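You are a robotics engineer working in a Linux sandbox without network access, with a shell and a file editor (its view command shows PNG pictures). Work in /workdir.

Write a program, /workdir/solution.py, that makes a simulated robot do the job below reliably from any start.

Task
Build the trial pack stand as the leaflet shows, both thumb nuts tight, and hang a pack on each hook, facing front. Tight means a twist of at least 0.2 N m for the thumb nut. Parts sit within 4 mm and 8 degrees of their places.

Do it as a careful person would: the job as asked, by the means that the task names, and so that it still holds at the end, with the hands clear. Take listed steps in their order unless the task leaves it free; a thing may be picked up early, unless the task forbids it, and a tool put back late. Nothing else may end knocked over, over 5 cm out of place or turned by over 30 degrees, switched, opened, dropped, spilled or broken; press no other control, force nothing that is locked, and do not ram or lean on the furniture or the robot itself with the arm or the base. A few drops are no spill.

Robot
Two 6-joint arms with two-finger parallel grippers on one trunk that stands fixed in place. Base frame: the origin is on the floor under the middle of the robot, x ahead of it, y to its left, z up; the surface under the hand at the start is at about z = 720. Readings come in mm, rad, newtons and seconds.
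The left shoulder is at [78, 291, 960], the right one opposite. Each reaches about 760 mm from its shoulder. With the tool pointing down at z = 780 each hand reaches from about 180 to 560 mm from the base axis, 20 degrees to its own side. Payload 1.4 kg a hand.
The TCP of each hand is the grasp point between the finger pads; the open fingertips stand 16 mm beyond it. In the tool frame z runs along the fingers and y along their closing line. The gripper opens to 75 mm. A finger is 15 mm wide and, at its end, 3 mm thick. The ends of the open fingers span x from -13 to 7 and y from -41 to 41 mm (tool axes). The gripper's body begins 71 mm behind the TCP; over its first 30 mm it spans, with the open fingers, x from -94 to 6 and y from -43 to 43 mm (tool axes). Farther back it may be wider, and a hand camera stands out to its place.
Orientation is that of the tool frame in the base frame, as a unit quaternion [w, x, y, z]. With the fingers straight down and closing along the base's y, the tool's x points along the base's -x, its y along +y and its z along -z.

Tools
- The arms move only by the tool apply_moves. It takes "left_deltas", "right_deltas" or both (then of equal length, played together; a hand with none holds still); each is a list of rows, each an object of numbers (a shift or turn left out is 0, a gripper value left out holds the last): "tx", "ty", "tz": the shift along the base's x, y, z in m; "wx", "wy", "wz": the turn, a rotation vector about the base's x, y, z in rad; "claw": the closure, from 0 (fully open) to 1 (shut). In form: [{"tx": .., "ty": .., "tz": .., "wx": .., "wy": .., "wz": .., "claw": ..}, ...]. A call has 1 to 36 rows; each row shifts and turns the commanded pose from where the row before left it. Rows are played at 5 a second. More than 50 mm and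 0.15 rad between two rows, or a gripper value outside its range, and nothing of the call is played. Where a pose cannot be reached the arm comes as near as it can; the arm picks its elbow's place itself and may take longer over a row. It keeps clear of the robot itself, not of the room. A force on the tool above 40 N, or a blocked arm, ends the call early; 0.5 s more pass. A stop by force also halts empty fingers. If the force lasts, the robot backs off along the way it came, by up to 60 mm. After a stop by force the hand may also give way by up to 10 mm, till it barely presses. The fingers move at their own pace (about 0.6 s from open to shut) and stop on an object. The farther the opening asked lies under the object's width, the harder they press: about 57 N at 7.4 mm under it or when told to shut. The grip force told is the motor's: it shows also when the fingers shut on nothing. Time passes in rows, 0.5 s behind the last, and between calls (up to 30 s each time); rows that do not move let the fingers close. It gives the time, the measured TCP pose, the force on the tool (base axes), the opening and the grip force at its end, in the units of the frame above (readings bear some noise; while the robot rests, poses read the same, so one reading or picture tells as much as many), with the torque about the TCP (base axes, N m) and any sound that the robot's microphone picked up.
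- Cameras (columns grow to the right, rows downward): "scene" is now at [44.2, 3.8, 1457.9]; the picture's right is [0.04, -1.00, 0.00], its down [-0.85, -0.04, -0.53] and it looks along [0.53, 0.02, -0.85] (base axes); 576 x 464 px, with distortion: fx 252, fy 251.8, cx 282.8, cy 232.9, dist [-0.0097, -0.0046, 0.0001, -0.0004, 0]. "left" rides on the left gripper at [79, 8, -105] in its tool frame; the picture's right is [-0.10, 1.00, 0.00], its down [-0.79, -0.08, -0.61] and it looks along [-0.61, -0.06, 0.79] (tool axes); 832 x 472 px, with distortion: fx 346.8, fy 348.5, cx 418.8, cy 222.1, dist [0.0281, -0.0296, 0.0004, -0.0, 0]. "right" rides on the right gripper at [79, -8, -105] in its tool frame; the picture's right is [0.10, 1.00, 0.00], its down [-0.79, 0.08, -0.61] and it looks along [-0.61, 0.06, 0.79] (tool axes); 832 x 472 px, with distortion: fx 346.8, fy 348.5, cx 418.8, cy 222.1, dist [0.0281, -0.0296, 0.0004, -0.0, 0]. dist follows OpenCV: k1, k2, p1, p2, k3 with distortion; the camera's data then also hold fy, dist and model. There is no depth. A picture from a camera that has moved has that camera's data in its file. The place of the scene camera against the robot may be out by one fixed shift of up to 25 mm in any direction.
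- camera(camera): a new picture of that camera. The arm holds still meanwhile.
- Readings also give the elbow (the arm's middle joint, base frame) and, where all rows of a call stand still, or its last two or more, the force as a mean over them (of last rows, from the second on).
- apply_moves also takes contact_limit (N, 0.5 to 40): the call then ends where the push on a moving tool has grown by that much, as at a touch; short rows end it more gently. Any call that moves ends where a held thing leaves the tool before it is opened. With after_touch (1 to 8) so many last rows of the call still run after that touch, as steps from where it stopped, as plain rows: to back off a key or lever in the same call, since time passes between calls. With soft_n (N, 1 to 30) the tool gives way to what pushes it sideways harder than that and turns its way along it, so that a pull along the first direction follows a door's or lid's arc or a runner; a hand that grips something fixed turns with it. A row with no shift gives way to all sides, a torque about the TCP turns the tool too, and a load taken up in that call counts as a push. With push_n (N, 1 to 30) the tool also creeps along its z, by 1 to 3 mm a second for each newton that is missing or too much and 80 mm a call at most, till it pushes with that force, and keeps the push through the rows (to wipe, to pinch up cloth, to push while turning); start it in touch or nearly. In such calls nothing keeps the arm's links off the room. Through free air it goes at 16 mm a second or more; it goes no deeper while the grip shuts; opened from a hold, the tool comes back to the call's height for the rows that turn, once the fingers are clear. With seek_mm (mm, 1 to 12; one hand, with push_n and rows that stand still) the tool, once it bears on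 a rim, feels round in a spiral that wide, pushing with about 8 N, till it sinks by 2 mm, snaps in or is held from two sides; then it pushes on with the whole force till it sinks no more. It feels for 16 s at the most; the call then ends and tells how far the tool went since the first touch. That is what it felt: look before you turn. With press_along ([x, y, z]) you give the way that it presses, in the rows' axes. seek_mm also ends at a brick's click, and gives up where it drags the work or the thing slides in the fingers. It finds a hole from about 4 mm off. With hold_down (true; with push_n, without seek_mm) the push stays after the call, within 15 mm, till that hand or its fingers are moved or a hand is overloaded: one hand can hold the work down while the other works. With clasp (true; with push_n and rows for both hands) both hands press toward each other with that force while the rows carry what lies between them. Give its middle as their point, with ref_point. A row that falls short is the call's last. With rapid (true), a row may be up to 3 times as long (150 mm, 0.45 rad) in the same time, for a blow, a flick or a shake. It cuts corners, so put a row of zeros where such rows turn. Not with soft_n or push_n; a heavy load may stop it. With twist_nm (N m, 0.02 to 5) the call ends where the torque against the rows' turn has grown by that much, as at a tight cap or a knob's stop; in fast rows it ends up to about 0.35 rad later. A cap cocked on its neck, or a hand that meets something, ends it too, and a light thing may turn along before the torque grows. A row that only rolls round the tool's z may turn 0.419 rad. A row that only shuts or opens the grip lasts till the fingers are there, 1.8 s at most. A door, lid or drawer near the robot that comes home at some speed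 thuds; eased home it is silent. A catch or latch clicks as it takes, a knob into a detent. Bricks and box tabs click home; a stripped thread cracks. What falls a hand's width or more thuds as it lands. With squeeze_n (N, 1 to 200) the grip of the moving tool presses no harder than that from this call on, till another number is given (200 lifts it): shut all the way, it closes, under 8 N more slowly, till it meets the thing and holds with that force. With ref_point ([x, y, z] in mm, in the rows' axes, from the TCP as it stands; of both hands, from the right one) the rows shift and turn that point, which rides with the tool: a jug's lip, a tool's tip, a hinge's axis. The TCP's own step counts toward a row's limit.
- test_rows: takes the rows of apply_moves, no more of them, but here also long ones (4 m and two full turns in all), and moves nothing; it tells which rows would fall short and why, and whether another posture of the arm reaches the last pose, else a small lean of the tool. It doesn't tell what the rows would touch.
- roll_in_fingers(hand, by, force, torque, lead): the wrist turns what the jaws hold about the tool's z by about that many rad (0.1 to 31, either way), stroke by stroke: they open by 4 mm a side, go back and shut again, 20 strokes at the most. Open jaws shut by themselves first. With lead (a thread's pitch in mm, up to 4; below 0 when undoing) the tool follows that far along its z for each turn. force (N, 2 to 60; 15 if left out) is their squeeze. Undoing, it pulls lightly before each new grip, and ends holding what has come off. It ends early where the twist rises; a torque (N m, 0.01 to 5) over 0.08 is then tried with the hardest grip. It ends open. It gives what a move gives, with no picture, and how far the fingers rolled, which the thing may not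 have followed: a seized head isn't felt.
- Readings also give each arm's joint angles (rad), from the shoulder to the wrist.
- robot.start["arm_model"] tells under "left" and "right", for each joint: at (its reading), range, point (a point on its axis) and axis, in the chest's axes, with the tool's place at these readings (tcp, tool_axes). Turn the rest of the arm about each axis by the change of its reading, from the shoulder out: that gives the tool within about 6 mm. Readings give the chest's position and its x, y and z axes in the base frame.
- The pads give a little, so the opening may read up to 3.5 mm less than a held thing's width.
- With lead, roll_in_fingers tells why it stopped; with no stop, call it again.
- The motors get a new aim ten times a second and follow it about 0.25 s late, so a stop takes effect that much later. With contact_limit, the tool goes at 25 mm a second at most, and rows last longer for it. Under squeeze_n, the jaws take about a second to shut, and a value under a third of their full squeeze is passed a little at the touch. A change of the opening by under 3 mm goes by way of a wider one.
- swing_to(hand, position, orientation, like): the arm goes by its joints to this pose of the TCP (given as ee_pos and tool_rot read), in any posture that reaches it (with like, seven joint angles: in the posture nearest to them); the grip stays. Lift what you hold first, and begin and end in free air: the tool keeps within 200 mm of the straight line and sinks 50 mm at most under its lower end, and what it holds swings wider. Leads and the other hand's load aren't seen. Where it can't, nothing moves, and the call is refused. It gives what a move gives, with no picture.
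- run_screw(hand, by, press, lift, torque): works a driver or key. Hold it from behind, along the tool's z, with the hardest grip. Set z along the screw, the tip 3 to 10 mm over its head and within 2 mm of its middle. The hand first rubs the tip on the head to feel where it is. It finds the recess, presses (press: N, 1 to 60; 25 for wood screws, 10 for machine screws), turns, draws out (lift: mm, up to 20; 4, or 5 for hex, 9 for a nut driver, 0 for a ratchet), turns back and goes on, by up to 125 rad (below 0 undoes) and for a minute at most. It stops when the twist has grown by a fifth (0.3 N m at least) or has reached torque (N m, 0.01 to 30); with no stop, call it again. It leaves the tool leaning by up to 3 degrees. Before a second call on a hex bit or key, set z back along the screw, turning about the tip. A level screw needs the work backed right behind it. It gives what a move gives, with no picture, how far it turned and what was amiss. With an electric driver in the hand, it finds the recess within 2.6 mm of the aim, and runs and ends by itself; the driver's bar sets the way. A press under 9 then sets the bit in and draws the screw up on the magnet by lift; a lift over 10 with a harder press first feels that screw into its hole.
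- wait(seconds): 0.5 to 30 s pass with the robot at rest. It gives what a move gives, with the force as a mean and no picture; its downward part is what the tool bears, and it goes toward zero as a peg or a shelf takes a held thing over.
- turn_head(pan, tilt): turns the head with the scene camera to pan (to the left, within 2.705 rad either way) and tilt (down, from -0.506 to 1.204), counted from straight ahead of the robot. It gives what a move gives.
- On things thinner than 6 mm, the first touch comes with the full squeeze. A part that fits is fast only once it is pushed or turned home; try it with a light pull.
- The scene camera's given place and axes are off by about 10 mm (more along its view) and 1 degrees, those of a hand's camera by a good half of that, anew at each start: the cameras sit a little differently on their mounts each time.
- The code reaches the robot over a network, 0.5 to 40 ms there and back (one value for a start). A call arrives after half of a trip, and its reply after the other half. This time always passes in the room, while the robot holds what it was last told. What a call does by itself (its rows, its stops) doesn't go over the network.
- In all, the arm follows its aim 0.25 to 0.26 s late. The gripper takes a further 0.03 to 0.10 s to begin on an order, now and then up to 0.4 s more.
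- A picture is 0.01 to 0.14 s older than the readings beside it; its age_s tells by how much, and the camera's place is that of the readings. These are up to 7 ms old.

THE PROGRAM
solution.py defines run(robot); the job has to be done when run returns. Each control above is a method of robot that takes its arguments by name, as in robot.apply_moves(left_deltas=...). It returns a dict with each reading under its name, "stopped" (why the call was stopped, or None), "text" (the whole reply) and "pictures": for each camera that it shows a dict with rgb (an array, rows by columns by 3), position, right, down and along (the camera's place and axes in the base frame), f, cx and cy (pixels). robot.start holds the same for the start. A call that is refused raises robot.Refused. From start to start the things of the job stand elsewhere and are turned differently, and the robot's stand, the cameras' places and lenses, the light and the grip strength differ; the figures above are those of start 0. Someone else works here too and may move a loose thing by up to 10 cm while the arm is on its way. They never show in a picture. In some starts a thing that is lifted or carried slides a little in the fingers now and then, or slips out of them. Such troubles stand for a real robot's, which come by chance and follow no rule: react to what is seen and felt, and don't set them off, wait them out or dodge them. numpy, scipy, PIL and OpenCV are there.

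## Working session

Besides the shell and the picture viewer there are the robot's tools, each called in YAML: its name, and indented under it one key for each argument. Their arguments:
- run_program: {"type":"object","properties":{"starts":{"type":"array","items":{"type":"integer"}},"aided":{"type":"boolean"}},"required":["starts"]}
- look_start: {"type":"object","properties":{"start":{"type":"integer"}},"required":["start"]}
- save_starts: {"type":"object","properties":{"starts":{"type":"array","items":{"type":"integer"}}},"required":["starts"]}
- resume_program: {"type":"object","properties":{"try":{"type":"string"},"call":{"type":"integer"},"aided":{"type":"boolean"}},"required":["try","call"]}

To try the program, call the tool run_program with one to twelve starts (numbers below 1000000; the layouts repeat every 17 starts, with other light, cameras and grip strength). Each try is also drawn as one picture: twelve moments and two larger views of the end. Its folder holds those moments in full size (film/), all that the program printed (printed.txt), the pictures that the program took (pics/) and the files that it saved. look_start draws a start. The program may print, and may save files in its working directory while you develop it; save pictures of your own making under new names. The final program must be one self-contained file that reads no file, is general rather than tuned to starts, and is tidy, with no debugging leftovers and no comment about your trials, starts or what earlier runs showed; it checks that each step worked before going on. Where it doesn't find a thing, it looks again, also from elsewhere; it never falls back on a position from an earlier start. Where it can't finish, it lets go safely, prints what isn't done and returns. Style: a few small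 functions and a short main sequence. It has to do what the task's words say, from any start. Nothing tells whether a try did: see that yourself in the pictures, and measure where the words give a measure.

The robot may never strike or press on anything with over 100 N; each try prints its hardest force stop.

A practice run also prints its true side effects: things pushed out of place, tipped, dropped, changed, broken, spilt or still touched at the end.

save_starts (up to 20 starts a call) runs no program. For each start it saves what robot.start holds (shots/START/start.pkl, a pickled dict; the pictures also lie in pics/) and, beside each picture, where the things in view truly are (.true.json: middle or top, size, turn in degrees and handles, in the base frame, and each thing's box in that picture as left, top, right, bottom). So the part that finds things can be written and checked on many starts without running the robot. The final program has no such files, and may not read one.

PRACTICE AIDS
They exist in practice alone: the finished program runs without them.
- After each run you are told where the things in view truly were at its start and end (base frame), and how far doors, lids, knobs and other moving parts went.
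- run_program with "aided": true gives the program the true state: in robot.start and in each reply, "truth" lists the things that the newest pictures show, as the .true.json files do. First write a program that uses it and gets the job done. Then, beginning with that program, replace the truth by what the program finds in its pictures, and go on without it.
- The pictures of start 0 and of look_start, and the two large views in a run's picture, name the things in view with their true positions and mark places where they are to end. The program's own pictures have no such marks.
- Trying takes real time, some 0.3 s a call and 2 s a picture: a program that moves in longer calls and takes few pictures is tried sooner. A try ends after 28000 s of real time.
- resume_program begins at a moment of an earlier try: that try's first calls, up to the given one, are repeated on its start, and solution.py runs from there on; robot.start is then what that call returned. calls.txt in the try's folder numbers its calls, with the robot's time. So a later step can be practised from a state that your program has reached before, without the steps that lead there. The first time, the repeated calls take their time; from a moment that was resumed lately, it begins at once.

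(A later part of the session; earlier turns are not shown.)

```bash
cd /workdir/dev; cat src/d_belief.py src/e_parts.py src/f_sight.py
```

```text
# ---------------------------------------------------------------- what is known

class Frame:
    """A pose against a parent frame, with six entries in the filter."""
    gain = np.eye(6)

    def __init__(self, parent, local):
        self.parent, self.local = parent, local

    def correct(self, change):
        self.local = self.local @ twist(change)


class Belief:
    """A Kalman filter over a tree of frames."""

    def __init__(self):
        self.frames, self.slots, self.cov = {}, {}, np.zeros((0, 0))

    def add(self, name, frame, cov):
        if name not in self.slots:
            self.slots[name] = slice(len(self.cov), len(self.cov) + len(cov))
            self.cov = np.pad(self.cov, (0, len(cov)))
        slot, self.frames[name] = self.slots[name], frame
        self.cov[slot], self.cov[:, slot] = 0, 0
        self.cov[slot, slot] = cov

    def pose(self, name):
        return EYE if name is None else self.pose(self.frames[name].parent) @ self.frames[name].local

    def put(self, name, parent, pose, cov, about=None):
        """Forgets a frame and sets it anew at a pose in the room; cov holds in the frame about."""
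        self.add(name, Frame(parent, inv(self.pose(parent)) @ pose), np.zeros((6, 6)))
        self.loosen(name, cov, about)

    def loosen(self, name, cov, about=None):
        pose, slot = self.pose(name), self.slots[name]
        carry = adjoint(inv(pose) @ (shift(*pose[:3, 3]) if about is None else about))
        self.cov[slot, slot] += carry @ cov @ carry.T

    def swap(self, name, twin):
        """Turns a part's frame into another that fits the part just as well."""
        slot, carry = self.slots[name], adjoint(inv(twin))
        self.frames[name].local = self.frames[name].local @ twin
        self.cov[slot] = carry @ self.cov[slot]
        self.cov[:, slot] = self.cov[:, slot] @ carry.T

    def fade(self, name, kept, cov):
        """Lets a frame that is a passing error drift back toward none."""
        frame, slot = self.frames[name], self.slots[name]
        frame.local = twist(kept * untwist(frame.local))
        self.cov[slot] *= kept
        self.cov[:, slot] *= kept
        self.cov[slot, slot] += (1 - kept ** 2) * cov

    def rates(self, name, seen_from):
        """How a frame moves against another one, in its own axes, with each entry of the filter."""
        rates, back = np.zeros((6, len(self.cov))), inv(self.pose(name))
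        for link, sign in ((name, 1), (seen_from, -1)):
            while link is not None:
                rates[:, self.slots[link]] += sign * adjoint(back @ self.pose(link)) @ self.frames[link].gain
                link = self.frames[link].parent
        return rates

    def relative(self, name, seen_from):
        rates = self.rates(name, seen_from)
        return inv(self.pose(seen_from)) @ self.pose(name), rates @ self.cov @ rates.T

    def absorb(self, name, camera, fit, noise):
        """Takes in a fit whose pose bears some noise beyond that of its edges."""
        damping = inv(np.eye(6) + fit.information @ noise)
        information, slope = damping @ fit.information, damping @ fit.slope
        total = np.zeros(len(self.cov))
        for _ in range(3):
            rates = self.rates(name, camera)
            miss = untwist(inv(self.pose(camera) @ fit.pose) @ self.pose(name)) - rates @ total
            gain = self.cov @ rates.T @ inv(np.eye(6) + information @ rates @ self.cov @ rates.T)
            change = -gain @ (slope + information @ miss) - total
            total += change
            for link, frame in self.frames.items():
                frame.correct(change[self.slots[link]])
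        self.cov = self.cov - gain @ information @ rates @ self.cov
        self.cov = (self.cov + self.cov.T) / 2


# ---------------------------------------------------------------- the arms' geometry

LINKS, ELBOW_BEND, WRIST_TO_TCP = np.array([264, 252.2, 74]), 0.2402, np.array([44, 0, 166.3])
LOWEST = np.array([-2.5, -1.53, 0.44, -1.535, -1.53, -2.059])
HIGHEST = np.array([2.5, 2.05, 3.05, 1.535, 1.53, 2.059])


def link_slopes(angles):
    return np.cumsum(angles[1:4]) - [0, ELBOW_BEND, 0]


def forward(hand, angles):
    """The tool's pose for the angles: base, shoulder, elbow, wrist pitch, wrist yaw and roll."""
    slopes = link_slopes(angles)
    wrist = shift(20 + LINKS @ np.sin(slopes), 0, LINKS @ np.cos(slopes))
    return (shift(60, 300 * SIDE[hand], 960) @ rz(angles[0] / DEG) @ wrist @ ry(slopes[2] / DEG)
            @ rx(angles[4] / DEG) @ rz(angles[5] / DEG) @ shift(*WRIST_TO_TCP))


def inverse(hand, poses):
    """The angles for one pose or a stack of them; beyond the reach the elbow comes out straight."""
    rot = poses[..., :3, :3]
    wrist = poses[..., :3, 3] - rot @ WRIST_TO_TCP - [60, 300 * SIDE[hand], 960]
    azimuth = np.arctan2(wrist[..., 1], wrist[..., 0])
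    cos, sin = np.cos(azimuth)[..., None], np.sin(azimuth)[..., None]
    outward, sideways = cos * rot[..., 0, :] + sin * rot[..., 1, :], cos * rot[..., 1, :] - sin * rot[..., 0, :]
    pitch = np.arctan2(outward[..., 2], rot[..., 2, 2]) % (2 * np.pi)
    radius = np.hypot(wrist[..., 0], wrist[..., 1]) - 20 - LINKS[2] * np.sin(pitch)
    height = wrist[..., 2] - LINKS[2] * np.cos(pitch)
    elbow = np.arccos(np.clip((radius ** 2 + height ** 2 - LINKS[:2] @ LINKS[:2]) / (2 * LINKS[:2].prod()), -1, 1))
    shoulder = np.arctan2(radius, height) - np.arctan2(LINKS[1] * np.sin(elbow), LINKS[0] + LINKS[1] * np.cos(elbow))
    return np.stack([azimuth, shoulder, elbow + ELBOW_BEND, pitch - shoulder - elbow - ELBOW_BEND,
                     -np.arcsin(np.clip(sideways[..., 2], -1, 1)), np.arctan2(sideways[..., 0], sideways[..., 1])], -1)


def limbs(hand, angles):
    """Points along an arm, from its shoulder to its palm."""
    slopes = link_slopes(angles)
    links = np.c_[LINKS * np.sin(slopes), np.zeros(3), LINKS * np.cos(slopes)]
    joints = apply(shift(60, 300 * SIDE[hand], 960) @ rz(angles[0] / DEG), np.cumsum([(20, 0, 0), *links], 0))
    joints = np.array([*joints, apply(forward(hand, angles), (-44, 0, -90))])
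    return np.linspace(joints[:-1], joints[1:], 5).reshape(-1, 3)


def leeway(angles):
    """How far, in rad, the nearest joint is from its limit."""
    return np.minimum(angles - LOWEST, HIGHEST - angles).min(-1)


def jacobian(hand, angles):
    """How the tool moves, in its own axes, with each joint."""
    back = inv(forward(hand, angles))
    return np.transpose([(back @ forward(hand, angles + 1e-5 * axis))[(0, 1, 2, 2, 0, 1), (3, 3, 3, 1, 2, 0)]
                         for axis in np.eye(6)]) / 1e-5


class Joints(Frame):
    """An arm's tool frame. Its errors are six offsets, the sag of four joints under the arm's weight and the
    error of the tool's position in the home posture."""
    PRIOR = np.diag([*np.array([0.8, 1, 1.5, 2, 2, 3, 0.15, 0.25, 0.5, 0.5]) * DEG, 3, 3, 3]) ** 2
    HOME = np.array([0, 13, 91, 75, 0, 0]) * DEG

    def __init__(self, hand, angles):
        self.hand, self.parent, self.angles = hand, None, angles
        self.errors = np.r_[np.zeros(7), np.array([0.1, 0.5, 0.3]) * DEG, 0, 0, 0]
        self.drift = np.eye(13)[10:] - forward(hand, self.HOME)[:3, :3] @ jacobian(hand, self.HOME)[:3] @ self.levers(self.HOME)
        self.correct(0)

    @staticmethod
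    def levers(angles):
        """How each of the errors turns each joint."""
        slopes = link_slopes(angles)
        hand = 0.59 * np.sin(slopes[2]) * np.cos(angles[4])
        loads = np.array([[6.7, 4, 0.73], [0, 4, 0.73], [0, 0, 0.73]]) @ np.sin(slopes) + hand - [6, 3, 0]
        sag = np.diag([0, *loads, 0.59 * np.cos(slopes[2]) * np.sin(angles[4]), 0])
        return np.c_[np.eye(6), sag[:, 1:5], np.zeros((6, 3))]

    def true_pose(self, angles):
        return shift(*self.drift @ self.errors) @ forward(self.hand, angles + self.levers(angles) @ self.errors)

    def correct(self, change):
        self.errors = self.errors + change
        self.local, levers = self.true_pose(self.angles), self.levers(self.angles)
        self.gain = jacobian(self.hand, self.angles + levers @ self.errors) @ levers
        self.gain[:3] += self.local[:3, :3].T @ self.drift

    def reading_for(self, poses):
        """The angles that are read when the tool truly is at these poses."""
        true = inverse(self.hand, shift(*-self.drift @ self.errors) @ poses)
        return true - (self.errors[:6] if true.ndim > 1 else self.levers(true) @ self.errors)


# ---------------------------------------------------------------- the parts

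class Grip:
    """The tool's pose on a part: the point gripped, the frame whose y the jaws close along, the tool's pitch
    in that frame and how far the tool is drawn back so that only the fingertips hold."""

    def __init__(self, point, frame, width, pitch, back=0.0, cost=0.0, fits=True):
        self.pose = shift(*point) @ frame @ ry(-pitch) @ DOWN @ shift(0, 0, -back)
        self.centre = shift(0, 0, back)
        self.width, self.opening, self.pitch, self.fits = width, min(75, round(width) + 20), pitch, fits
        self.cost = cost + back / 12


class Kind:
    """A kind of part: its model, the colour it is looked for by, how it can lie and how it can be gripped."""

    def __init__(self, shape, colour, rests, grips=(), twins=(EYE,), squeeze=200):
        self.shape, self.colour, self.grips, self.twins, self.squeeze = shape, colour, list(grips), twins, squeeze
        self.rests = [shift(0, 0, -apply(rest, shape.corners)[:, 2].min()) @ shift(*-apply(rest, shape.middle)[:2]) @ rest
                      for rest in rests]


def post_grips():
    for yaw, pitch, back in product((0, 90, 180, 270), range(-60, 61, 10), (0, 15)):
        yield Grip((0, 0, 106), rz(yaw), 14, pitch, back, abs(pitch - 10) / 30)


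def bar_grips():
    for yaw, along, pitch in product((0, 180), (-80, -37, 0, 37, 80), range(-30, 41, 10)):
        eye_in_view = along == -80 and 10 <= pitch <= 30
        yield Grip(apply(rz(yaw), (along, 0, 13)), rz(yaw), 6, pitch, 7, abs(pitch) / 60 + abs(along) / 60, eye_in_view)


def nut_grips():
    for yaw, pitch in product(range(0, 360, 15), range(-30, 41, 10)):
        yield Grip((0, 0, 10), rz(yaw), 27, pitch, 9 + abs(pitch) / 12, abs(pitch) / 20, pitch == 0)


def hook_grips():
    for yaw, pitch in product((0, 180), range(-30, 41, 10)):
        yield Grip((0, 0, -3), rz(yaw), 12.6, pitch, 11 + abs(pitch) / 10, abs(pitch) / 30)
    for yaw, pitch in product((0, 180), (-60, -50, 50, 60)):
        yield Grip(apply(rz(yaw), (-np.sign(pitch) * 4, 0, -2)), rz(yaw), 12.6, pitch, 11, 2, False)


def pack_grips():
    for yaw, pitch, back in product((90, 270), range(-60, 61, 10), (0, 13)):
        yield Grip((0, 0, 47), rz(yaw), 48, pitch, back, abs(pitch - 30) / 40, yaw == 90 and pitch >= 20)


def base_grips():
    for x, yaw, pitch in product((-SOCKET_X, SOCKET_X), (0, 90, 180, 270), range(-30, 41, 10)):
        yield Grip((x, SOCKET_Y, 22), rz(yaw), 21.2, pitch, 5, abs(pitch) / 40)


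BASE = Kind(base_shape(), 'dark', [EYE], base_grips())
HOLDER = Kind(holder_shape(), 'orange', [EYE])
POST = Kind(post_shape(), None, [EYE, rx(90)], post_grips(), [rz(yaw) for yaw in (0, 90, 180, 270)])
BAR = Kind(bar_shape(), 'dark', [EYE], bar_grips(), [EYE, rz(180)])
NUT = Kind(nut_shape(), 'red', [EYE], nut_grips(), [rz(yaw) for yaw in range(0, 360, 15)])
HOOK = Kind(hook_shape(), None, [rx(7), ry(90) @ rz(7), ry(-90) @ rz(-7), ry(180) @ rx(-9)], hook_grips())
POSTS, NUTS, HOOKS = ['left post', 'right post'], ['first nut', 'second nut'], ['first hook', 'second hook', 'third hook']
PACKS = ['orange pack', 'green pack', 'blue pack']
KINDS = {'base': BASE, 'holder': HOLDER, 'bar': BAR, **dict.fromkeys(NUTS, NUT),
         **{name: Kind(pack_shape(name.split()[0]), name.split()[0], [EYE, rx(90), rx(-90)], pack_grips(), squeeze=20) for name in PACKS},
         **dict.fromkeys(POSTS, POST), **dict.fromkeys(HOOKS, HOOK)}
IN_HOLDER = {**{name: shift(x, 60, 10) for name, x in zip(POSTS, (-40, 40))},
             **{name: shift(x, -5, 45) @ rx(1) for name, x in zip(HOOKS, (-52, 0, 52))}}
DECK = deck_shape()


# ---------------------------------------------------------------- seeing the table

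CELL = 5.0
GRID = np.stack(np.meshgrid(np.arange(150, 900, CELL), np.arange(-650, 650, CELL), [TABLE], indexing='ij'), -1)[:, :, 0]
SEEN, GOOD = 0.48, 0.62
SHIFTED, JOSTLED = spread(3, 3, 0.3, 0.2, 0.2, 3), spread(1.5, 1.5, 1.5, 2, 2, 2)


def opened(mask, cells):
    return cv2.morphologyEx(mask.astype(np.uint8), cv2.MORPH_OPEN, np.ones((cells, cells), np.uint8))


def depth_in(mask):
    """For each cell of a map how far it lies inside a mask."""
    return CELL * np.minimum(100, cv2.distanceTransform(mask.astype(np.uint8), cv2.DIST_L2, 5))


def window(name):
    """How far a pose that a search gives may be out."""
    return spread(3, 3, 3, 1.5, 1.5, 5 if KINDS[name].shape.radius < 70 else 2.5)


def cells(points):
    return np.clip(((points[..., :2] - GRID[0, 0, :2]) / CELL).round().astype(np.int32), 0, np.array(GRID.shape[:2]) - 1)


def on_map(layer, points):
    return layer[tuple(np.moveaxis(cells(points), -1, 0))]


class World(Belief):
    """The arms, the cameras and the parts as they are believed to be, and the room left between them."""

    def __init__(self):
        super().__init__()
        self.add('table', Frame(None, shift(0, 0, TABLE)), spread(0, 0, 1, 0, 0, 0))
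        self.parts, self.openings = [], {}
        self.room = self.floor = np.full(GRID.shape[:2], 100.0)
        self.table = self.room > 0

    def place(self, name, parent, pose, cov, about=None):
        self.put(name, parent, pose, cov, about)
        self.parts = [part for part in KINDS if part in self.parts or part == name]

    def forget(self, name):
        self.parts = [part for part in self.parts if part != name]

    def family(self, name):
        """A part and all that rides on it."""
        return [name] + [kin for part in self.parts if self.frames[part].parent == name for kin in self.family(part)]

    def screens(self, view, skip):
        """What can stand between a camera and a part."""
        eye = self.pose(view.camera)
        things = [(KINDS[name].shape, self.pose(name), -0.2) for name in self.parts if name not in skip]
        things += [(gripper_shape(round(opening), view.camera != hand + ' camera'), self.pose(hand), 1.0)
                   for hand, opening in self.openings.items()]
        return [(shape, inv(pose) @ eye, grown) for shape, pose, grown in things + [(DECK, EYE, -6.0)]]

    def model(self, name):
        return fingers_shape(round(self.openings[name], 1)) if name in SIDE else KINDS[name].shape

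    def fitted(self, view, name, within=None):
        """The best fit of a part, or of a hand's fingers, and the noise that the picture's blur gives it."""
        shape, (expected, cov) = self.model(name), self.relative(name, view.camera)
        points = apply(expected, shape.points)
        middle = np.average(shape.points, 0, (view.inside(points) + 1e-6) / (points ** 2).sum(1)) * (name not in SIDE)
        ray = middle - inv(expected)[:3, 3]
        blur = (0.7 if view.camera == 'scene' else 0.35) * norm(ray) / view.focal[0]
        noise = spread(*[blur] * 3, *[0.1 + blur / min(shape.radius, 80) / DEG] * 3)
        noise[:3, :3] += np.outer(ray, ray) / 300 ** 2
        noise = adjoint(shift(*middle)) @ noise @ adjoint(shift(*middle)).T
        screens = [] if name in SIDE else self.screens(view, [name])
        fit = best_fit(view, shape, expected, noise + (cov if within is None else within), screens)
        if fit and (fit.surprise > 30 or name != 'base' and self.painted(view, shape, fit.pose, screens) < 0.5):
            fit.score = 0.0
        return fit, noise

    def observe(self, view, name, within=None):
        """Takes in a good fit. Gives its score, or None if the thing is not in view. If the fit is poor,
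        it tries whether the part has shifted a little or the hand is not quite where it was thought to be."""
        fit, noise = self.fitted(view, name, within)
        if fit and fit.score < GOOD and within is None and name in self.parts:
            before = self.cov.copy()
            self.loosen(name, SHIFTED if self.frames[name].parent == 'table' else JOSTLED)
            self.loosen(self.frames[view.camera].parent or view.camera, spread(2, 2, 2, 0.4, 0.4, 0.4))
            wider = self.fitted(view, name)[0]
            if wider and wider.score > max(SEEN + 0.05, fit.score + 0.12):
                fit = wider
            else:
                self.cov = before
        if fit and fit.score >= SEEN:
            self.absorb(name, view.camera, fit, noise * (1 + (max(0, 0.72 - fit.score) / 0.07) ** 2))
        return fit and fit.score

    def observe_all(self, view, names):
        """Observes parts, the plainest first; if they do not agree with that one, it begins with another."""
        extent = {name: KINDS[name].shape.lengths[view.visible(KINDS[name].shape, self.relative(name, view.camera)[0],
                                                               self.screens(view, [name]))[0]].sum() for name in names}
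        names = sorted((name for name in names if extent[name] > 25), key=lambda name: -extent[name])
        before, trials = (self.frames, self.cov), [(-1, {}, self.frames, self.cov)]
        for lead in names[:3]:
            self.frames, self.cov = deepcopy(before)
            scores = {name: self.observe(view, name) for name in sorted(names, key=lambda name: name != lead)}
            trials.append((np.mean([0.6 if score is None else score for score in scores.values()]), scores, self.frames, self.cov))
            if trials[-1][0] > GOOD:
                break
        _, scores, self.frames, self.cov = max(trials, key=lambda trial: trial[0])
        return scores

    def adopt(self, view, name, pose):
        """Takes a part to lie about at a pose if the picture bears that out."""
        self.place(name, 'table', pose, spread(80, 80, 0.3, 0.2, 0.2, 30))
        if (self.observe(view, name, window(name)) or 0) < SEEN:
            self.forget(name)
        return name in self.parts

    @staticmethod
    def painted(view, shape, pose, screens):
        """The share of a shape's lit spots that have their colour if it is at this pose in the camera's frame."""
        spots = view.visible(shape, pose, screens)[1]
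        pixels = view.project(apply(pose, shape.spots[spots]))
        votes = view.lookup(view.colours(), pixels)[np.arange(len(spots)), shape.colours[spots]]
        lit = (shape.colours[spots] < COLOURS.index('dark')) & (view.lookup(view.image, pixels).max(1) > 32)
        return (votes[lit].sum() + 1) / (lit.sum() + 1)

    def silhouettes(self, view, screens, margin):
        mask = np.zeros(view.size[::-1], np.uint8)
        for shape, back, _ in screens:
            for solid in shape.hulls:
                points = apply(inv(back), solid)
                if (points[:, 2] > 20).sum() > 2:
                    outline = cv2.convexHull(view.project(points[points[:, 2] > 20]).round().astype(np.int32))
                    cv2.fillConvexPoly(mask, outline, 1)
        return cv2.dilate(mask, np.ones((2 * margin + 1,) * 2, np.uint8)) > 0

    def candidates(self, view, name, near=None):
        """Poses at which the picture seems to show a part, best first."""
        kind, back = KINDS[name], inv(self.pose(view.camera))
        flat = [part for part in self.parts if part in ('base', 'holder') and kind.shape.radius < 100]
        screens = self.silhouettes(view, self.screens(view, self.family(name) + flat), 1)
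        hints = view.colours()[..., COLOURS.index(kind.colour)] if kind.colour else np.abs(view.edges(1.5)) > 0.4
        hints = cv2.dilate((hints & ~screens).astype(np.uint8), np.ones((7, 7), np.uint8)) > 0
        places = GRID[self.table & (GRID[..., 0] < 720) & (GRID[..., 1] > -450)]
        if near is not None:
            places = places[norm(places[:, :2] - near[:2], axis=1) < near[2]]
        for part in flat:
            on_it = (np.abs(apply(inv(self.pose(part)), places)[:, :2]) < KINDS[part].shape.high[:2]).all(1)
            places = places + np.outer(on_it, [0, 0, PLATE if part == 'base' else 10])
        found = []
        for rest in kind.rests[:1] if view.camera == 'scene' and name in PACKS and name not in self.frames else kind.rests:
            middles = apply(back, places[:, None] + apply(rest, kind.shape.middle) * [[1], [1.8]])
            likely = places[(view.inside(middles) & view.lookup(hints, view.project(middles))).any(1)]
            tiles = (likely[:, :2] // 100) @ [1, 100]
            for tile in np.unique(tiles):
                found += search_tile(view, back, kind.shape, likely[tiles == tile], rest, screens)
        best = []
        for score, pose in sorted(found, key=lambda entry: -entry[0])[:400]:
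            if all(norm(untwist(inv(other) @ pose) * [1, 1, 1, 40, 40, 40]) > 14 for _, other in best):
                best.append((score, pose))
        return best[:6]

    def map_room(self, view):
        """Maps, from a scene picture, the table and how far each place on it is from things that are not parts."""
        pixels = view.project(apply(inv(self.pose(view.camera)), GRID))
        light = np.log(cv2.GaussianBlur(view.image.mean(2), (0, 0), 0.8) + 20)
        slope = np.hypot(*np.gradient(light))
        pale = view.colours()[..., COLOURS.index('pale')]
        plain = pale & (slope < max(0.022, 4 * np.median(slope[pale])))
        own = self.silhouettes(view, self.screens(view, [])[:len(self.parts)], 7)
        free = opened(view.lookup(plain | own, pixels), 5)
        labels = cv2.connectedComponents(free, connectivity=4)[1]
        free = (labels == np.bincount(labels[(norm(GRID[..., :2] - [380, 0], axis=2) < 300) & (free > 0)]).argmax()).astype(np.uint8)
        table = cv2.fillConvexPoly(np.zeros_like(free), cv2.convexHull(cv2.findNonZero(free)), 1)
        clutter = opened(1 - opened(depth_in(table) * (1 - free) < 25, 9), 8) * (GRID[..., 0] > 260)
        self.table = depth_in(1 - table) < 40
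        self.floor = depth_in(free)
        self.room = depth_in(1 - clutter) - depth_in(clutter)
```

```bash
cd /workdir/dev; cat src/g_arms.py src/h_look.py
```

```text
# ---------------------------------------------------------------- moving the arms

OTHER = {'left': 'right', 'right': 'left'}
WOBBLE = spread(0.8, 0.8, 0.8, 0.25, 0.25, 0.25)
JOINT_REACH = np.array([400, 450, 350, 240, 170, 120])
LEEWAY = 0.05
TUCKED = np.array([0, -0.3, 1.9, 1.35, 0, 0])


def read_angles(reply, hand):
    angles = np.delete(reply[hand + '_joint angles'], 2) - [0, 0, 0, 0, np.pi / 2, 0]
    pose = forward(hand, angles * np.where([1, 0, 0, 0, 1, 1], -SIDE[hand], 1))
    pose[:3, 3] = reply[hand + '_ee_pos']
    return inverse(hand, pose)


def aimed_at(point, yaw, pitch, back=0.0):
    """The pose of a tool that points at a point from some way back."""
    return shift(*point) @ rz(yaw) @ ry(-pitch) @ DOWN @ shift(0, 0, -back)


def size(step, lever=100.0):
    return np.hypot(norm(step[:3]), lever * norm(step[3:]))


def row(step):
    return dict(zip(('tx', 'ty', 'tz', 'wx', 'wy', 'wz'), map(float, np.r_[step[:3] / 1000, step[3:]])))


def line(corners, pace):
    """Joint angles along straight lines through some corners, about pace mm apart."""
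    path = []
    for start, end in zip(corners, corners[1:]):
        count = int(np.ceil(norm((end - start) * JOINT_REACH) / pace))
        path += list(np.linspace(start, end, count + 1)[1:])
    return path


def roundabout(start, end, free):
    """A path of free joint angles, found by growing trees from both ends and then cutting corners; or None."""
    trees = [[start]], [[end]]
    for round_ in range(150):
        aim, tips = CHANCE.normal(start + CHANCE.uniform() * (end - start) - [0, 0.2, 0, 0, 0, 0], 0.35), [None, None]
        for side in (round_ % 2, 1 - round_ % 2):
            branch = min(trees[side], key=lambda branch: norm((branch[-1] - aim) * JOINT_REACH))
            for angles in takewhile(free, line([branch[-1], aim], 28)):
                trees[side].append(branch := branch + [angles])
            aim, tips[side] = branch[-1], branch
        if np.allclose(tips[0][-1], tips[1][-1]):
            path = tips[0] + tips[1][-2::-1] if len(tips[1]) > 1 else tips[0]
            for _ in range(25):
                first, last = np.sort(CHANCE.choice(len(path), 2, replace=False))
                if all(map(free, CHANCE.permutation(cut := line([path[first], path[last]], 28)))):
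                    path[first + 1:last + 1] = cut
            return path[1:]


class Arms(World):
    """Moves the arms between the things on the table. Poses given to it are true ones, not read ones."""

    def __init__(self, robot):
        super().__init__()
        self.robot, self.reply = robot, robot.start
        for hand in SIDE:
            self.add(hand + ' joints', Joints(hand, read_angles(self.reply, hand)), Joints.PRIOR)
            self.add(hand, Frame(hand + ' joints', EYE), WOBBLE)
            self.openings[hand] = self.reply[hand + '_width']

    def joints(self, hand):
        return self.frames[hand + ' joints']

    def reading(self, hand):
        return forward(hand, self.joints(hand).angles)

    def angles_for(self, hand, tool):
        return self.joints(hand).reading_for(tool @ inv(self.frames[hand].local))

    def held(self, hand):
        return next((part for part in self.parts if self.frames[part].parent == hand), None)

    def read(self, reply):
        self.reply = reply
        for hand in SIDE:
            joints, angles = self.joints(hand), read_angles(reply, hand)
            kept = np.exp(-norm((angles - joints.angles) * JOINT_REACH) / 200)
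            joints.angles, self.openings[hand] = angles, reply[hand + '_width']
            joints.correct(0)
            self.fade(hand, kept, WOBBLE)
        return reply['stopped']

    def play(self, hand, steps, opening=None, pace=45.0, **options):
        """Shifts and turns the commanded pose step by step. Gives the reason if it was stopped."""
        rows = []
        for step in np.array(steps, float):
            count = int(max(norm(step[:3]) / pace, norm(step[3:]) / 0.145)) + 1
            rows += [row(step / count) if opening is None else {**row(step / count), 'claw': 1 - opening / 75}] * count
        for first in range(0, len(rows), 36):
            if self.read(self.robot.apply_moves(**{hand + '_deltas': rows[first:first + 36]}, **options)):
                return self.reply['stopped']

    def meets_other_arm(self, hand, steps):
        return 'meet the other arm' in self.robot.test_rows(**{hand + '_deltas': [row(step) for step in steps]})['text']

    def steps(self, hand, path):
        poses = [self.reading(hand)] + [forward(hand, angles) for angles in path]
        return [between(*pair) for pair in zip(poses, poses[1:])]

    def follow(self, hand, path, **options):
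        """Runs through some joint angles."""
        return self.play(hand, self.steps(hand, path), **options)

    def miss(self, hand, goal):
        return between(self.reading(hand), forward(hand, self.angles_for(hand, goal)))

    def glide(self, hand, goal, leg=20.0, tolerance=0.8, rounds=5, **options):
        """Goes straight to a pose, making up for friction and sag by the readings after each leg."""
        start = self.pose(hand)
        way = between(start, goal)
        for part in np.linspace(0, 1, int(size(way) / leg) + 2)[1:]:
            if part < 1 or size(way) > tolerance:
                self.insist(self.play(hand, [self.miss(hand, stepped(start, part * way))], **options))
        for _ in range(rounds):
            if size(self.miss(hand, goal)) < tolerance:
                break
            self.insist(self.play(hand, [0.7 * self.miss(hand, goal)], **options))
        return size(self.miss(hand, goal))

    @staticmethod
    def insist(stopped):
        if stopped:
            raise Setback(f'the arm was stopped: {stopped}')

    def jaws(self, hand, opening, **options):
        self.play(hand, np.zeros((2, 6)), opening, **options)

    def bodies(self, hand, opening=None):
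        """What moves with a hand: shapes and their poses in the tool's frame."""
        back = inv(self.pose(hand))
        return ([(gripper_shape(round(max(opening or 0, self.openings[hand]))), EYE)]
                + [(KINDS[name].shape, back @ self.pose(name)) for name in self.family(hand)[1:]])

    def obstacles(self, *skip):
        """The shapes and poses of all things but these and what rides on them."""
        skip = [name for thing in skip for name in self.family(thing)]
        return ([(KINDS[name].shape, self.pose(name)) for name in self.parts if name not in skip] + [(DECK, EYE)]
                + [(gripper_shape(round(self.openings[hand])), self.pose(hand)) for hand in SIDE if hand not in skip])

    def clearance(self, bodies, tool, obstacles, limit=30.0, table=True):
        """Things that are not parts are taken to be tall, and taller toward their middle."""
        for shape, offset in bodies:
            pose = tool @ offset
            dots = apply(pose, shape.dots)
            room, height = on_map(self.room, dots), dots[:, 2] - TABLE
            limit = min(limit, height.min() if table else limit,
                        np.maximum(room, (height - 100 + 1.5 * np.minimum(room, 0)) / 1.5).min())
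            for other, where in obstacles:
                limit = gap(shape, pose, other, where, limit) if limit > 0 else limit
        return limit

    def elbow_room(self, hand, angles):
        """The clearance between an arm at some angles and the other one."""
        other = limbs(OTHER[hand], self.joints(OTHER[hand]).angles)
        return norm(limbs(hand, angles)[:, None] - other, axis=2).min() - 110

    def route(self, hand, end, opening):
        """Joint angles that lead to the end clear of all things: directly, over a raised way or round about."""
        joints, bodies, obstacles = self.joints(hand), self.bodies(hand, opening), self.obstacles(hand)
        start = joints.angles
        clear = lambda angles: self.clearance(bodies, joints.true_pose(angles), obstacles, min(40, self.elbow_room(hand, angles)))
        tucked = lambda angles, share: angles + share * (TUCKED - angles) * [0, 1, 1, 1, 0, 0]
        ends = [(angles, clear(angles) - 3) for angles in (start, end)]

        def raised(angles, height):
            higher = inverse(hand, shift(0, 0, height) @ forward(hand, angles))
            return higher if leeway(higher) > LEEWAY else angles - [0, height / 400, 0, 0, 0, 0]

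        def safe(angles, margin):
            needed = min(margin, *(room + 0.15 * norm((angles - near) * JOINT_REACH) for near, room in ends))
            return leeway(angles) > min(0, leeway(start)) and clear(angles) >= needed

        ways = [[]] + [[raised(start, up), raised(end, down)] for up, down in
                       sorted(product((0, 50, 110, 180), repeat=2), key=sum)[1:]]
        ways += [[tucked(raised(start, up), share), tucked(raised(end, up), share)] for share, up in product((0.5, 1), (0, 60))]
        for margin in (38, 22, 10):
            for way in ways:
                path = line([start, *way, end], 28)
                if all(safe(angles, margin) for angles in CHANCE.permutation(path)):
                    return path
            if margin < 30 and (path := roundabout(start, end, lambda angles: safe(angles, margin))):
                return path
        raise Blocked('there is no free way for the arm')

    def travel(self, hand, goal, opening=None):
        """Goes to a pose in free air."""
        end = self.angles_for(hand, goal)
        if leeway(end) < 0:
            raise Blocked('a pose is out of reach')
        load = self.held(hand)
        path = self.route(hand, end, opening) or [end]
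        if self.meets_other_arm(hand, self.steps(hand, path[::-1][::1 + len(path) // 20][::-1])):
            raise Blocked('the other arm is in the way')
        self.insist(self.follow(hand, path if load else path[::-1][::2][::-1], opening=opening))
        if size(self.miss(hand, goal)) > 40:
            raise Setback('the arm fell short')

    def park(self, *hands):
        for hand in hands:
            goal = shift(60, 300 * SIDE[hand]) @ rz(70 * SIDE[hand]) @ aimed_at((220, 0, 1000), 0, 5)
            if size(self.miss(hand, goal)) > 50:
                self.travel(hand, goal)


# ---------------------------------------------------------------- looking for things

SWEEP = [(330, 0), (250, 230), (420, -160), (450, 260), (250, -200), (550, 0), (260, 430), (220, 30), (560, 400), (560, -250)]


class Eyes(Arms):
    """Takes pictures from where they tell the most, and finds the parts in them."""

    def __init__(self, robot):
        super().__init__(robot)
        self.view, self.scene, self.mistakes = None, None, []
        self.sure, self.seen, self.missed = set(), set(), set()

    def picture(self, camera):
        self.view = View(self.robot.camera(camera=camera)['pictures'][camera], camera + ' camera' * (camera in SIDE))
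        return self.view

    def calibrate(self, hand):
        """Finds how a camera sits on its hand from the outline of the fingers."""
        view = self.picture(hand)
        self.add(view.camera, Frame(hand, inv(self.reading(hand)) @ view.told), spread(5, 5, 5, 0.6, 0.6, 0.6))
        for point in SWEEP[:5]:
            fit, noise = self.fitted(view, hand)
            if fit and fit.score > 0.74:
                return self.absorb(hand, view.camera, fit, noise)
            self.travel(hand, aimed_at((point[0], 250 * SIDE[hand], 980), 0, 10))
            view = self.picture(hand)
        raise Setback('the fingers cannot be made out')

    def look(self, hand, only=KINDS):
        """Takes in a picture from a hand and gives the parts that it shows where they were expected."""
        view = self.picture(hand)
        away = {name: norm(apply(self.relative(name, view.camera)[0], KINDS[name].shape.middle)) for name in self.parts}
        scores = self.observe_all(view, [name for name in away if name in only and away[name] < 400 + KINDS[name].shape.radius])
        self.seen = {name for name, score in scores.items() if (score or 0) >= SEEN}
        self.missed = {name for name, score in scores.items() if score is not None} - self.seen
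        for name in self.seen:
            if scores[name] > GOOD - 0.04 and away[name] < 320 + KINDS[name].shape.radius:
                if name not in PACKS or name not in self.sure and self.read_label(view, name):
                    self.sure.add(name)
        return self.seen

    def read_label(self, view, name):
        """A pack's front bears its name at mid height, its back a bar code low down. Turns the model to match."""
        pose = self.relative(name, view.camera)[0]
        eye = inv(pose)[:3, 3]
        side = EYE if eye[1] < 0 else rz(180)
        points = apply(pose @ side, [(x, -10.1, z) for z in (17.5, 38.5) for x in range(-12, 13, 2)])
        hidden = any(shape.hides(back[:3, 3], apply(back, points), grown).any() for shape, back, grown in self.screens(view, [name]))
        if hidden or abs(eye[1]) < 0.35 * norm(eye) or not view.inside(points).all():
            return False
        low, middle = view.lookup(view.image, view.project(points)).reshape(2, -1).mean(1)
        if max(low, middle) < 1.15 * min(low, middle):
            return False
        if (middle < low) != (eye[1] < 0):
            self.swap(name, rz(180))
        return True

    def viewpoints(self, hand, point, dislike, backs=(90, 150, 220), avoid=()):
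        """Free poses from which a hand's camera sees a point; dislike rates the lines of sight."""
        choices = np.array(list(product(range(-165, 180, 15), (-15, 0, 15, 30, 45, 60), backs)))
        tools = np.array([aimed_at(point, *choice) @ shift(0.42 * choice[2] - 35) for choice in choices])
        angles, eyes = self.joints(hand).reading_for(tools), (tools @ self.frames[hand + ' camera'].local)[:, :3, 3]
        costs = (dislike(unit(point - eyes)) + choices[:, 2] / 250 + 0.03 / np.maximum(leeway(angles), 0.01)
                 + norm((angles - self.joints(hand).angles) * JOINT_REACH, axis=1) / 1000)
        bodies, obstacles = self.bodies(hand, 75), self.obstacles(hand)
        for index in np.argsort(np.where(leeway(angles) > LEEWAY, costs, np.inf))[:(leeway(angles) > LEEWAY).sum()]:
            ray = np.array([eyes[index], point + 28 * unit(eyes[index] - point)])
            if (not any(shape.hides(apply(inv(pose), ray[0]), apply(inv(pose), ray[1:]))[0] for shape, pose in obstacles)
                    and self.elbow_room(hand, angles[index]) > 24
                    and self.clearance(bodies, tools[index], obstacles + list(avoid)) > 24):
                yield tools[index]

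    def peer(self, hand, point, dislike=lambda sights: 2 * abs(sights[:, 2] + 0.8), **options):
        """Looks at a point from the best viewpoint that can be got to. Gives what is seen, or None."""
        for tool in islice(self.viewpoints(hand, np.array(point, float), dislike, **options), 3):
            with suppress(Blocked):
                self.travel(hand, tool, 75)
                return self.look(hand)

    def free_hands(self, point):
        return [hand for hand in sorted(SIDE, key=lambda hand: -SIDE[hand] * point[1]) if not self.held(hand)]

    def examine(self, name):
        """Looks at a part closely, from two sides if need be. Tells whether it is there."""
        shape, sights = KINDS[name].shape, []
        self.sure.discard(name)
        for _ in range(3):
            pose = self.pose(name)
            point = apply(pose, shape.middle)
            face = pose[:3, 1] * (name in PACKS)
            dislike = lambda rays: (2 * abs(rays[:, 2] + 0.75) - 3 * abs(rays @ face)
                                    + sum(4 * np.maximum(0, rays @ sight - 0.6) for sight in sights))
            for hand in self.free_hands(point):
                self.park(OTHER[hand])
                seen = self.peer(hand, point, dislike, backs=(150, 210) if shape.radius > 100 else (90, 150, 220))
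                if seen is not None:
                    sights.append(unit(point - self.pose(hand + ' camera')[:3, 3]))
                    break
            if name in self.sure or not sights or name not in (seen or ()) and len(sights) > 1:
                break
        return name in self.sure

    def spot(self, view, name, near=None):
        """Takes a part to be where a picture shows it best."""
        found = []
        for _, pose in self.candidates(view, name, near):
            self.place(name, 'table', pose, spread(80, 80, 0.3, 0.2, 0.2, 30))
            fit = self.fitted(view, name, window(name))[0]
            found.append((fit.score if fit else 0, pose))
        self.forget(name)
        found = [(score, pose) for score, pose in found if not any(
            name == other and norm(pose[:3, 3] - place) < 15 for other, place in self.mistakes)]
        return bool(found) and self.adopt(view, name, max(found, key=lambda entry: entry[0])[1])

    def searches(self, last):
        """Pictures to search in, each with the circle to search: around the last known place, then everywhere."""
        if last is not None and self.free_hands(last):
            hand = self.free_hands(last)[0]
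            if self.peer(hand, (*last[:2], TABLE), backs=(200, 260)) is not None:
                yield self.view, (*last[:2], 140)
        self.park(*SIDE)
        scene = self.picture('scene')
        yield from [(scene, None)] * 2
        for point in sorted(SWEEP, key=lambda point: 0 if last is None else norm(last[:2] - point)):
            for hand in self.free_hands(point)[:1]:
                self.park(OTHER[hand])
                if self.peer(hand, (*point, TABLE), backs=(150, 200)) is not None:
                    yield self.view, (*point, 170)

    def locate(self, name):
        """Finds a part that is not where it was thought to be, or has not been seen yet."""
        last = self.pose(name)[:3, 3] if name in self.parts else None
        self.forget(name)
        self.sure.discard(name)
        self.mistakes = []
        for view, near in self.searches(last):
            if self.spot(view, name, near):
                if self.examine(name):
                    return
                self.mistakes.append((name, self.pose(name)[:3, 3]))
                self.forget(name)
        raise Setback(f'the {name} cannot be found')

    def find(self, name):
        """Makes sure that a part has been seen from close by."""
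        if name not in self.sure and not (name in self.parts and self.examine(name)):
            self.locate(name)

    def survey(self):
        """Finds the parts from the head, then checks them, and with them the arms, from the hands."""
        for hand in SIDE:
            self.calibrate(hand)
        self.park(*SIDE)
        self.read(self.robot.turn_head(pan=0.0, tilt=1.05))
        self.scene = self.picture('scene')
        self.put('scene', None, self.scene.told, spread(14, 14, 16, 1, 1, 1))
        self.spot(self.scene, 'base')
        if self.spot(self.scene, 'holder'):
            self.fill_holder()
        self.map_room(self.scene)
        for name in ['bar'] + NUTS + PACKS:
            self.spot(self.scene, name)
        for hand, yaw in product(SIDE, (20, 60)):
            self.park(OTHER[hand])
            sight = apply(rz(-yaw * SIDE[hand]), (0.65, 0, -0.75))
            self.peer(hand, self.pose('base')[:3, 3] if 'base' in self.parts else (450, 0, TABLE),
                      lambda rays: -8 * rays @ sight, backs=(150, 210))
        self.map_room(self.scene)

    def take_stock(self):
        """Has every part seen from close by, and gives each hand the nut on its own side."""
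        self.find('holder')
        if POSTS[0] not in self.frames:
            self.fill_holder()
        for name in ['base'] + POSTS + HOOKS + ['bar'] + NUTS + PACKS:
            self.find(name)
        self.map_room(self.scene)
        if self.pose(NUTS[0])[1, 3] < self.pose(NUTS[1])[1, 3]:
            for table in (self.frames, self.slots):
                table[NUTS[0]], table[NUTS[1]] = table[NUTS[1]], table[NUTS[0]]

    def fill_holder(self):
        for name, seat in IN_HOLDER.items():
            self.place(name, 'holder', self.pose('holder') @ seat, spread(1.5, 0.7, 0.4, 1, 1, 2))
```

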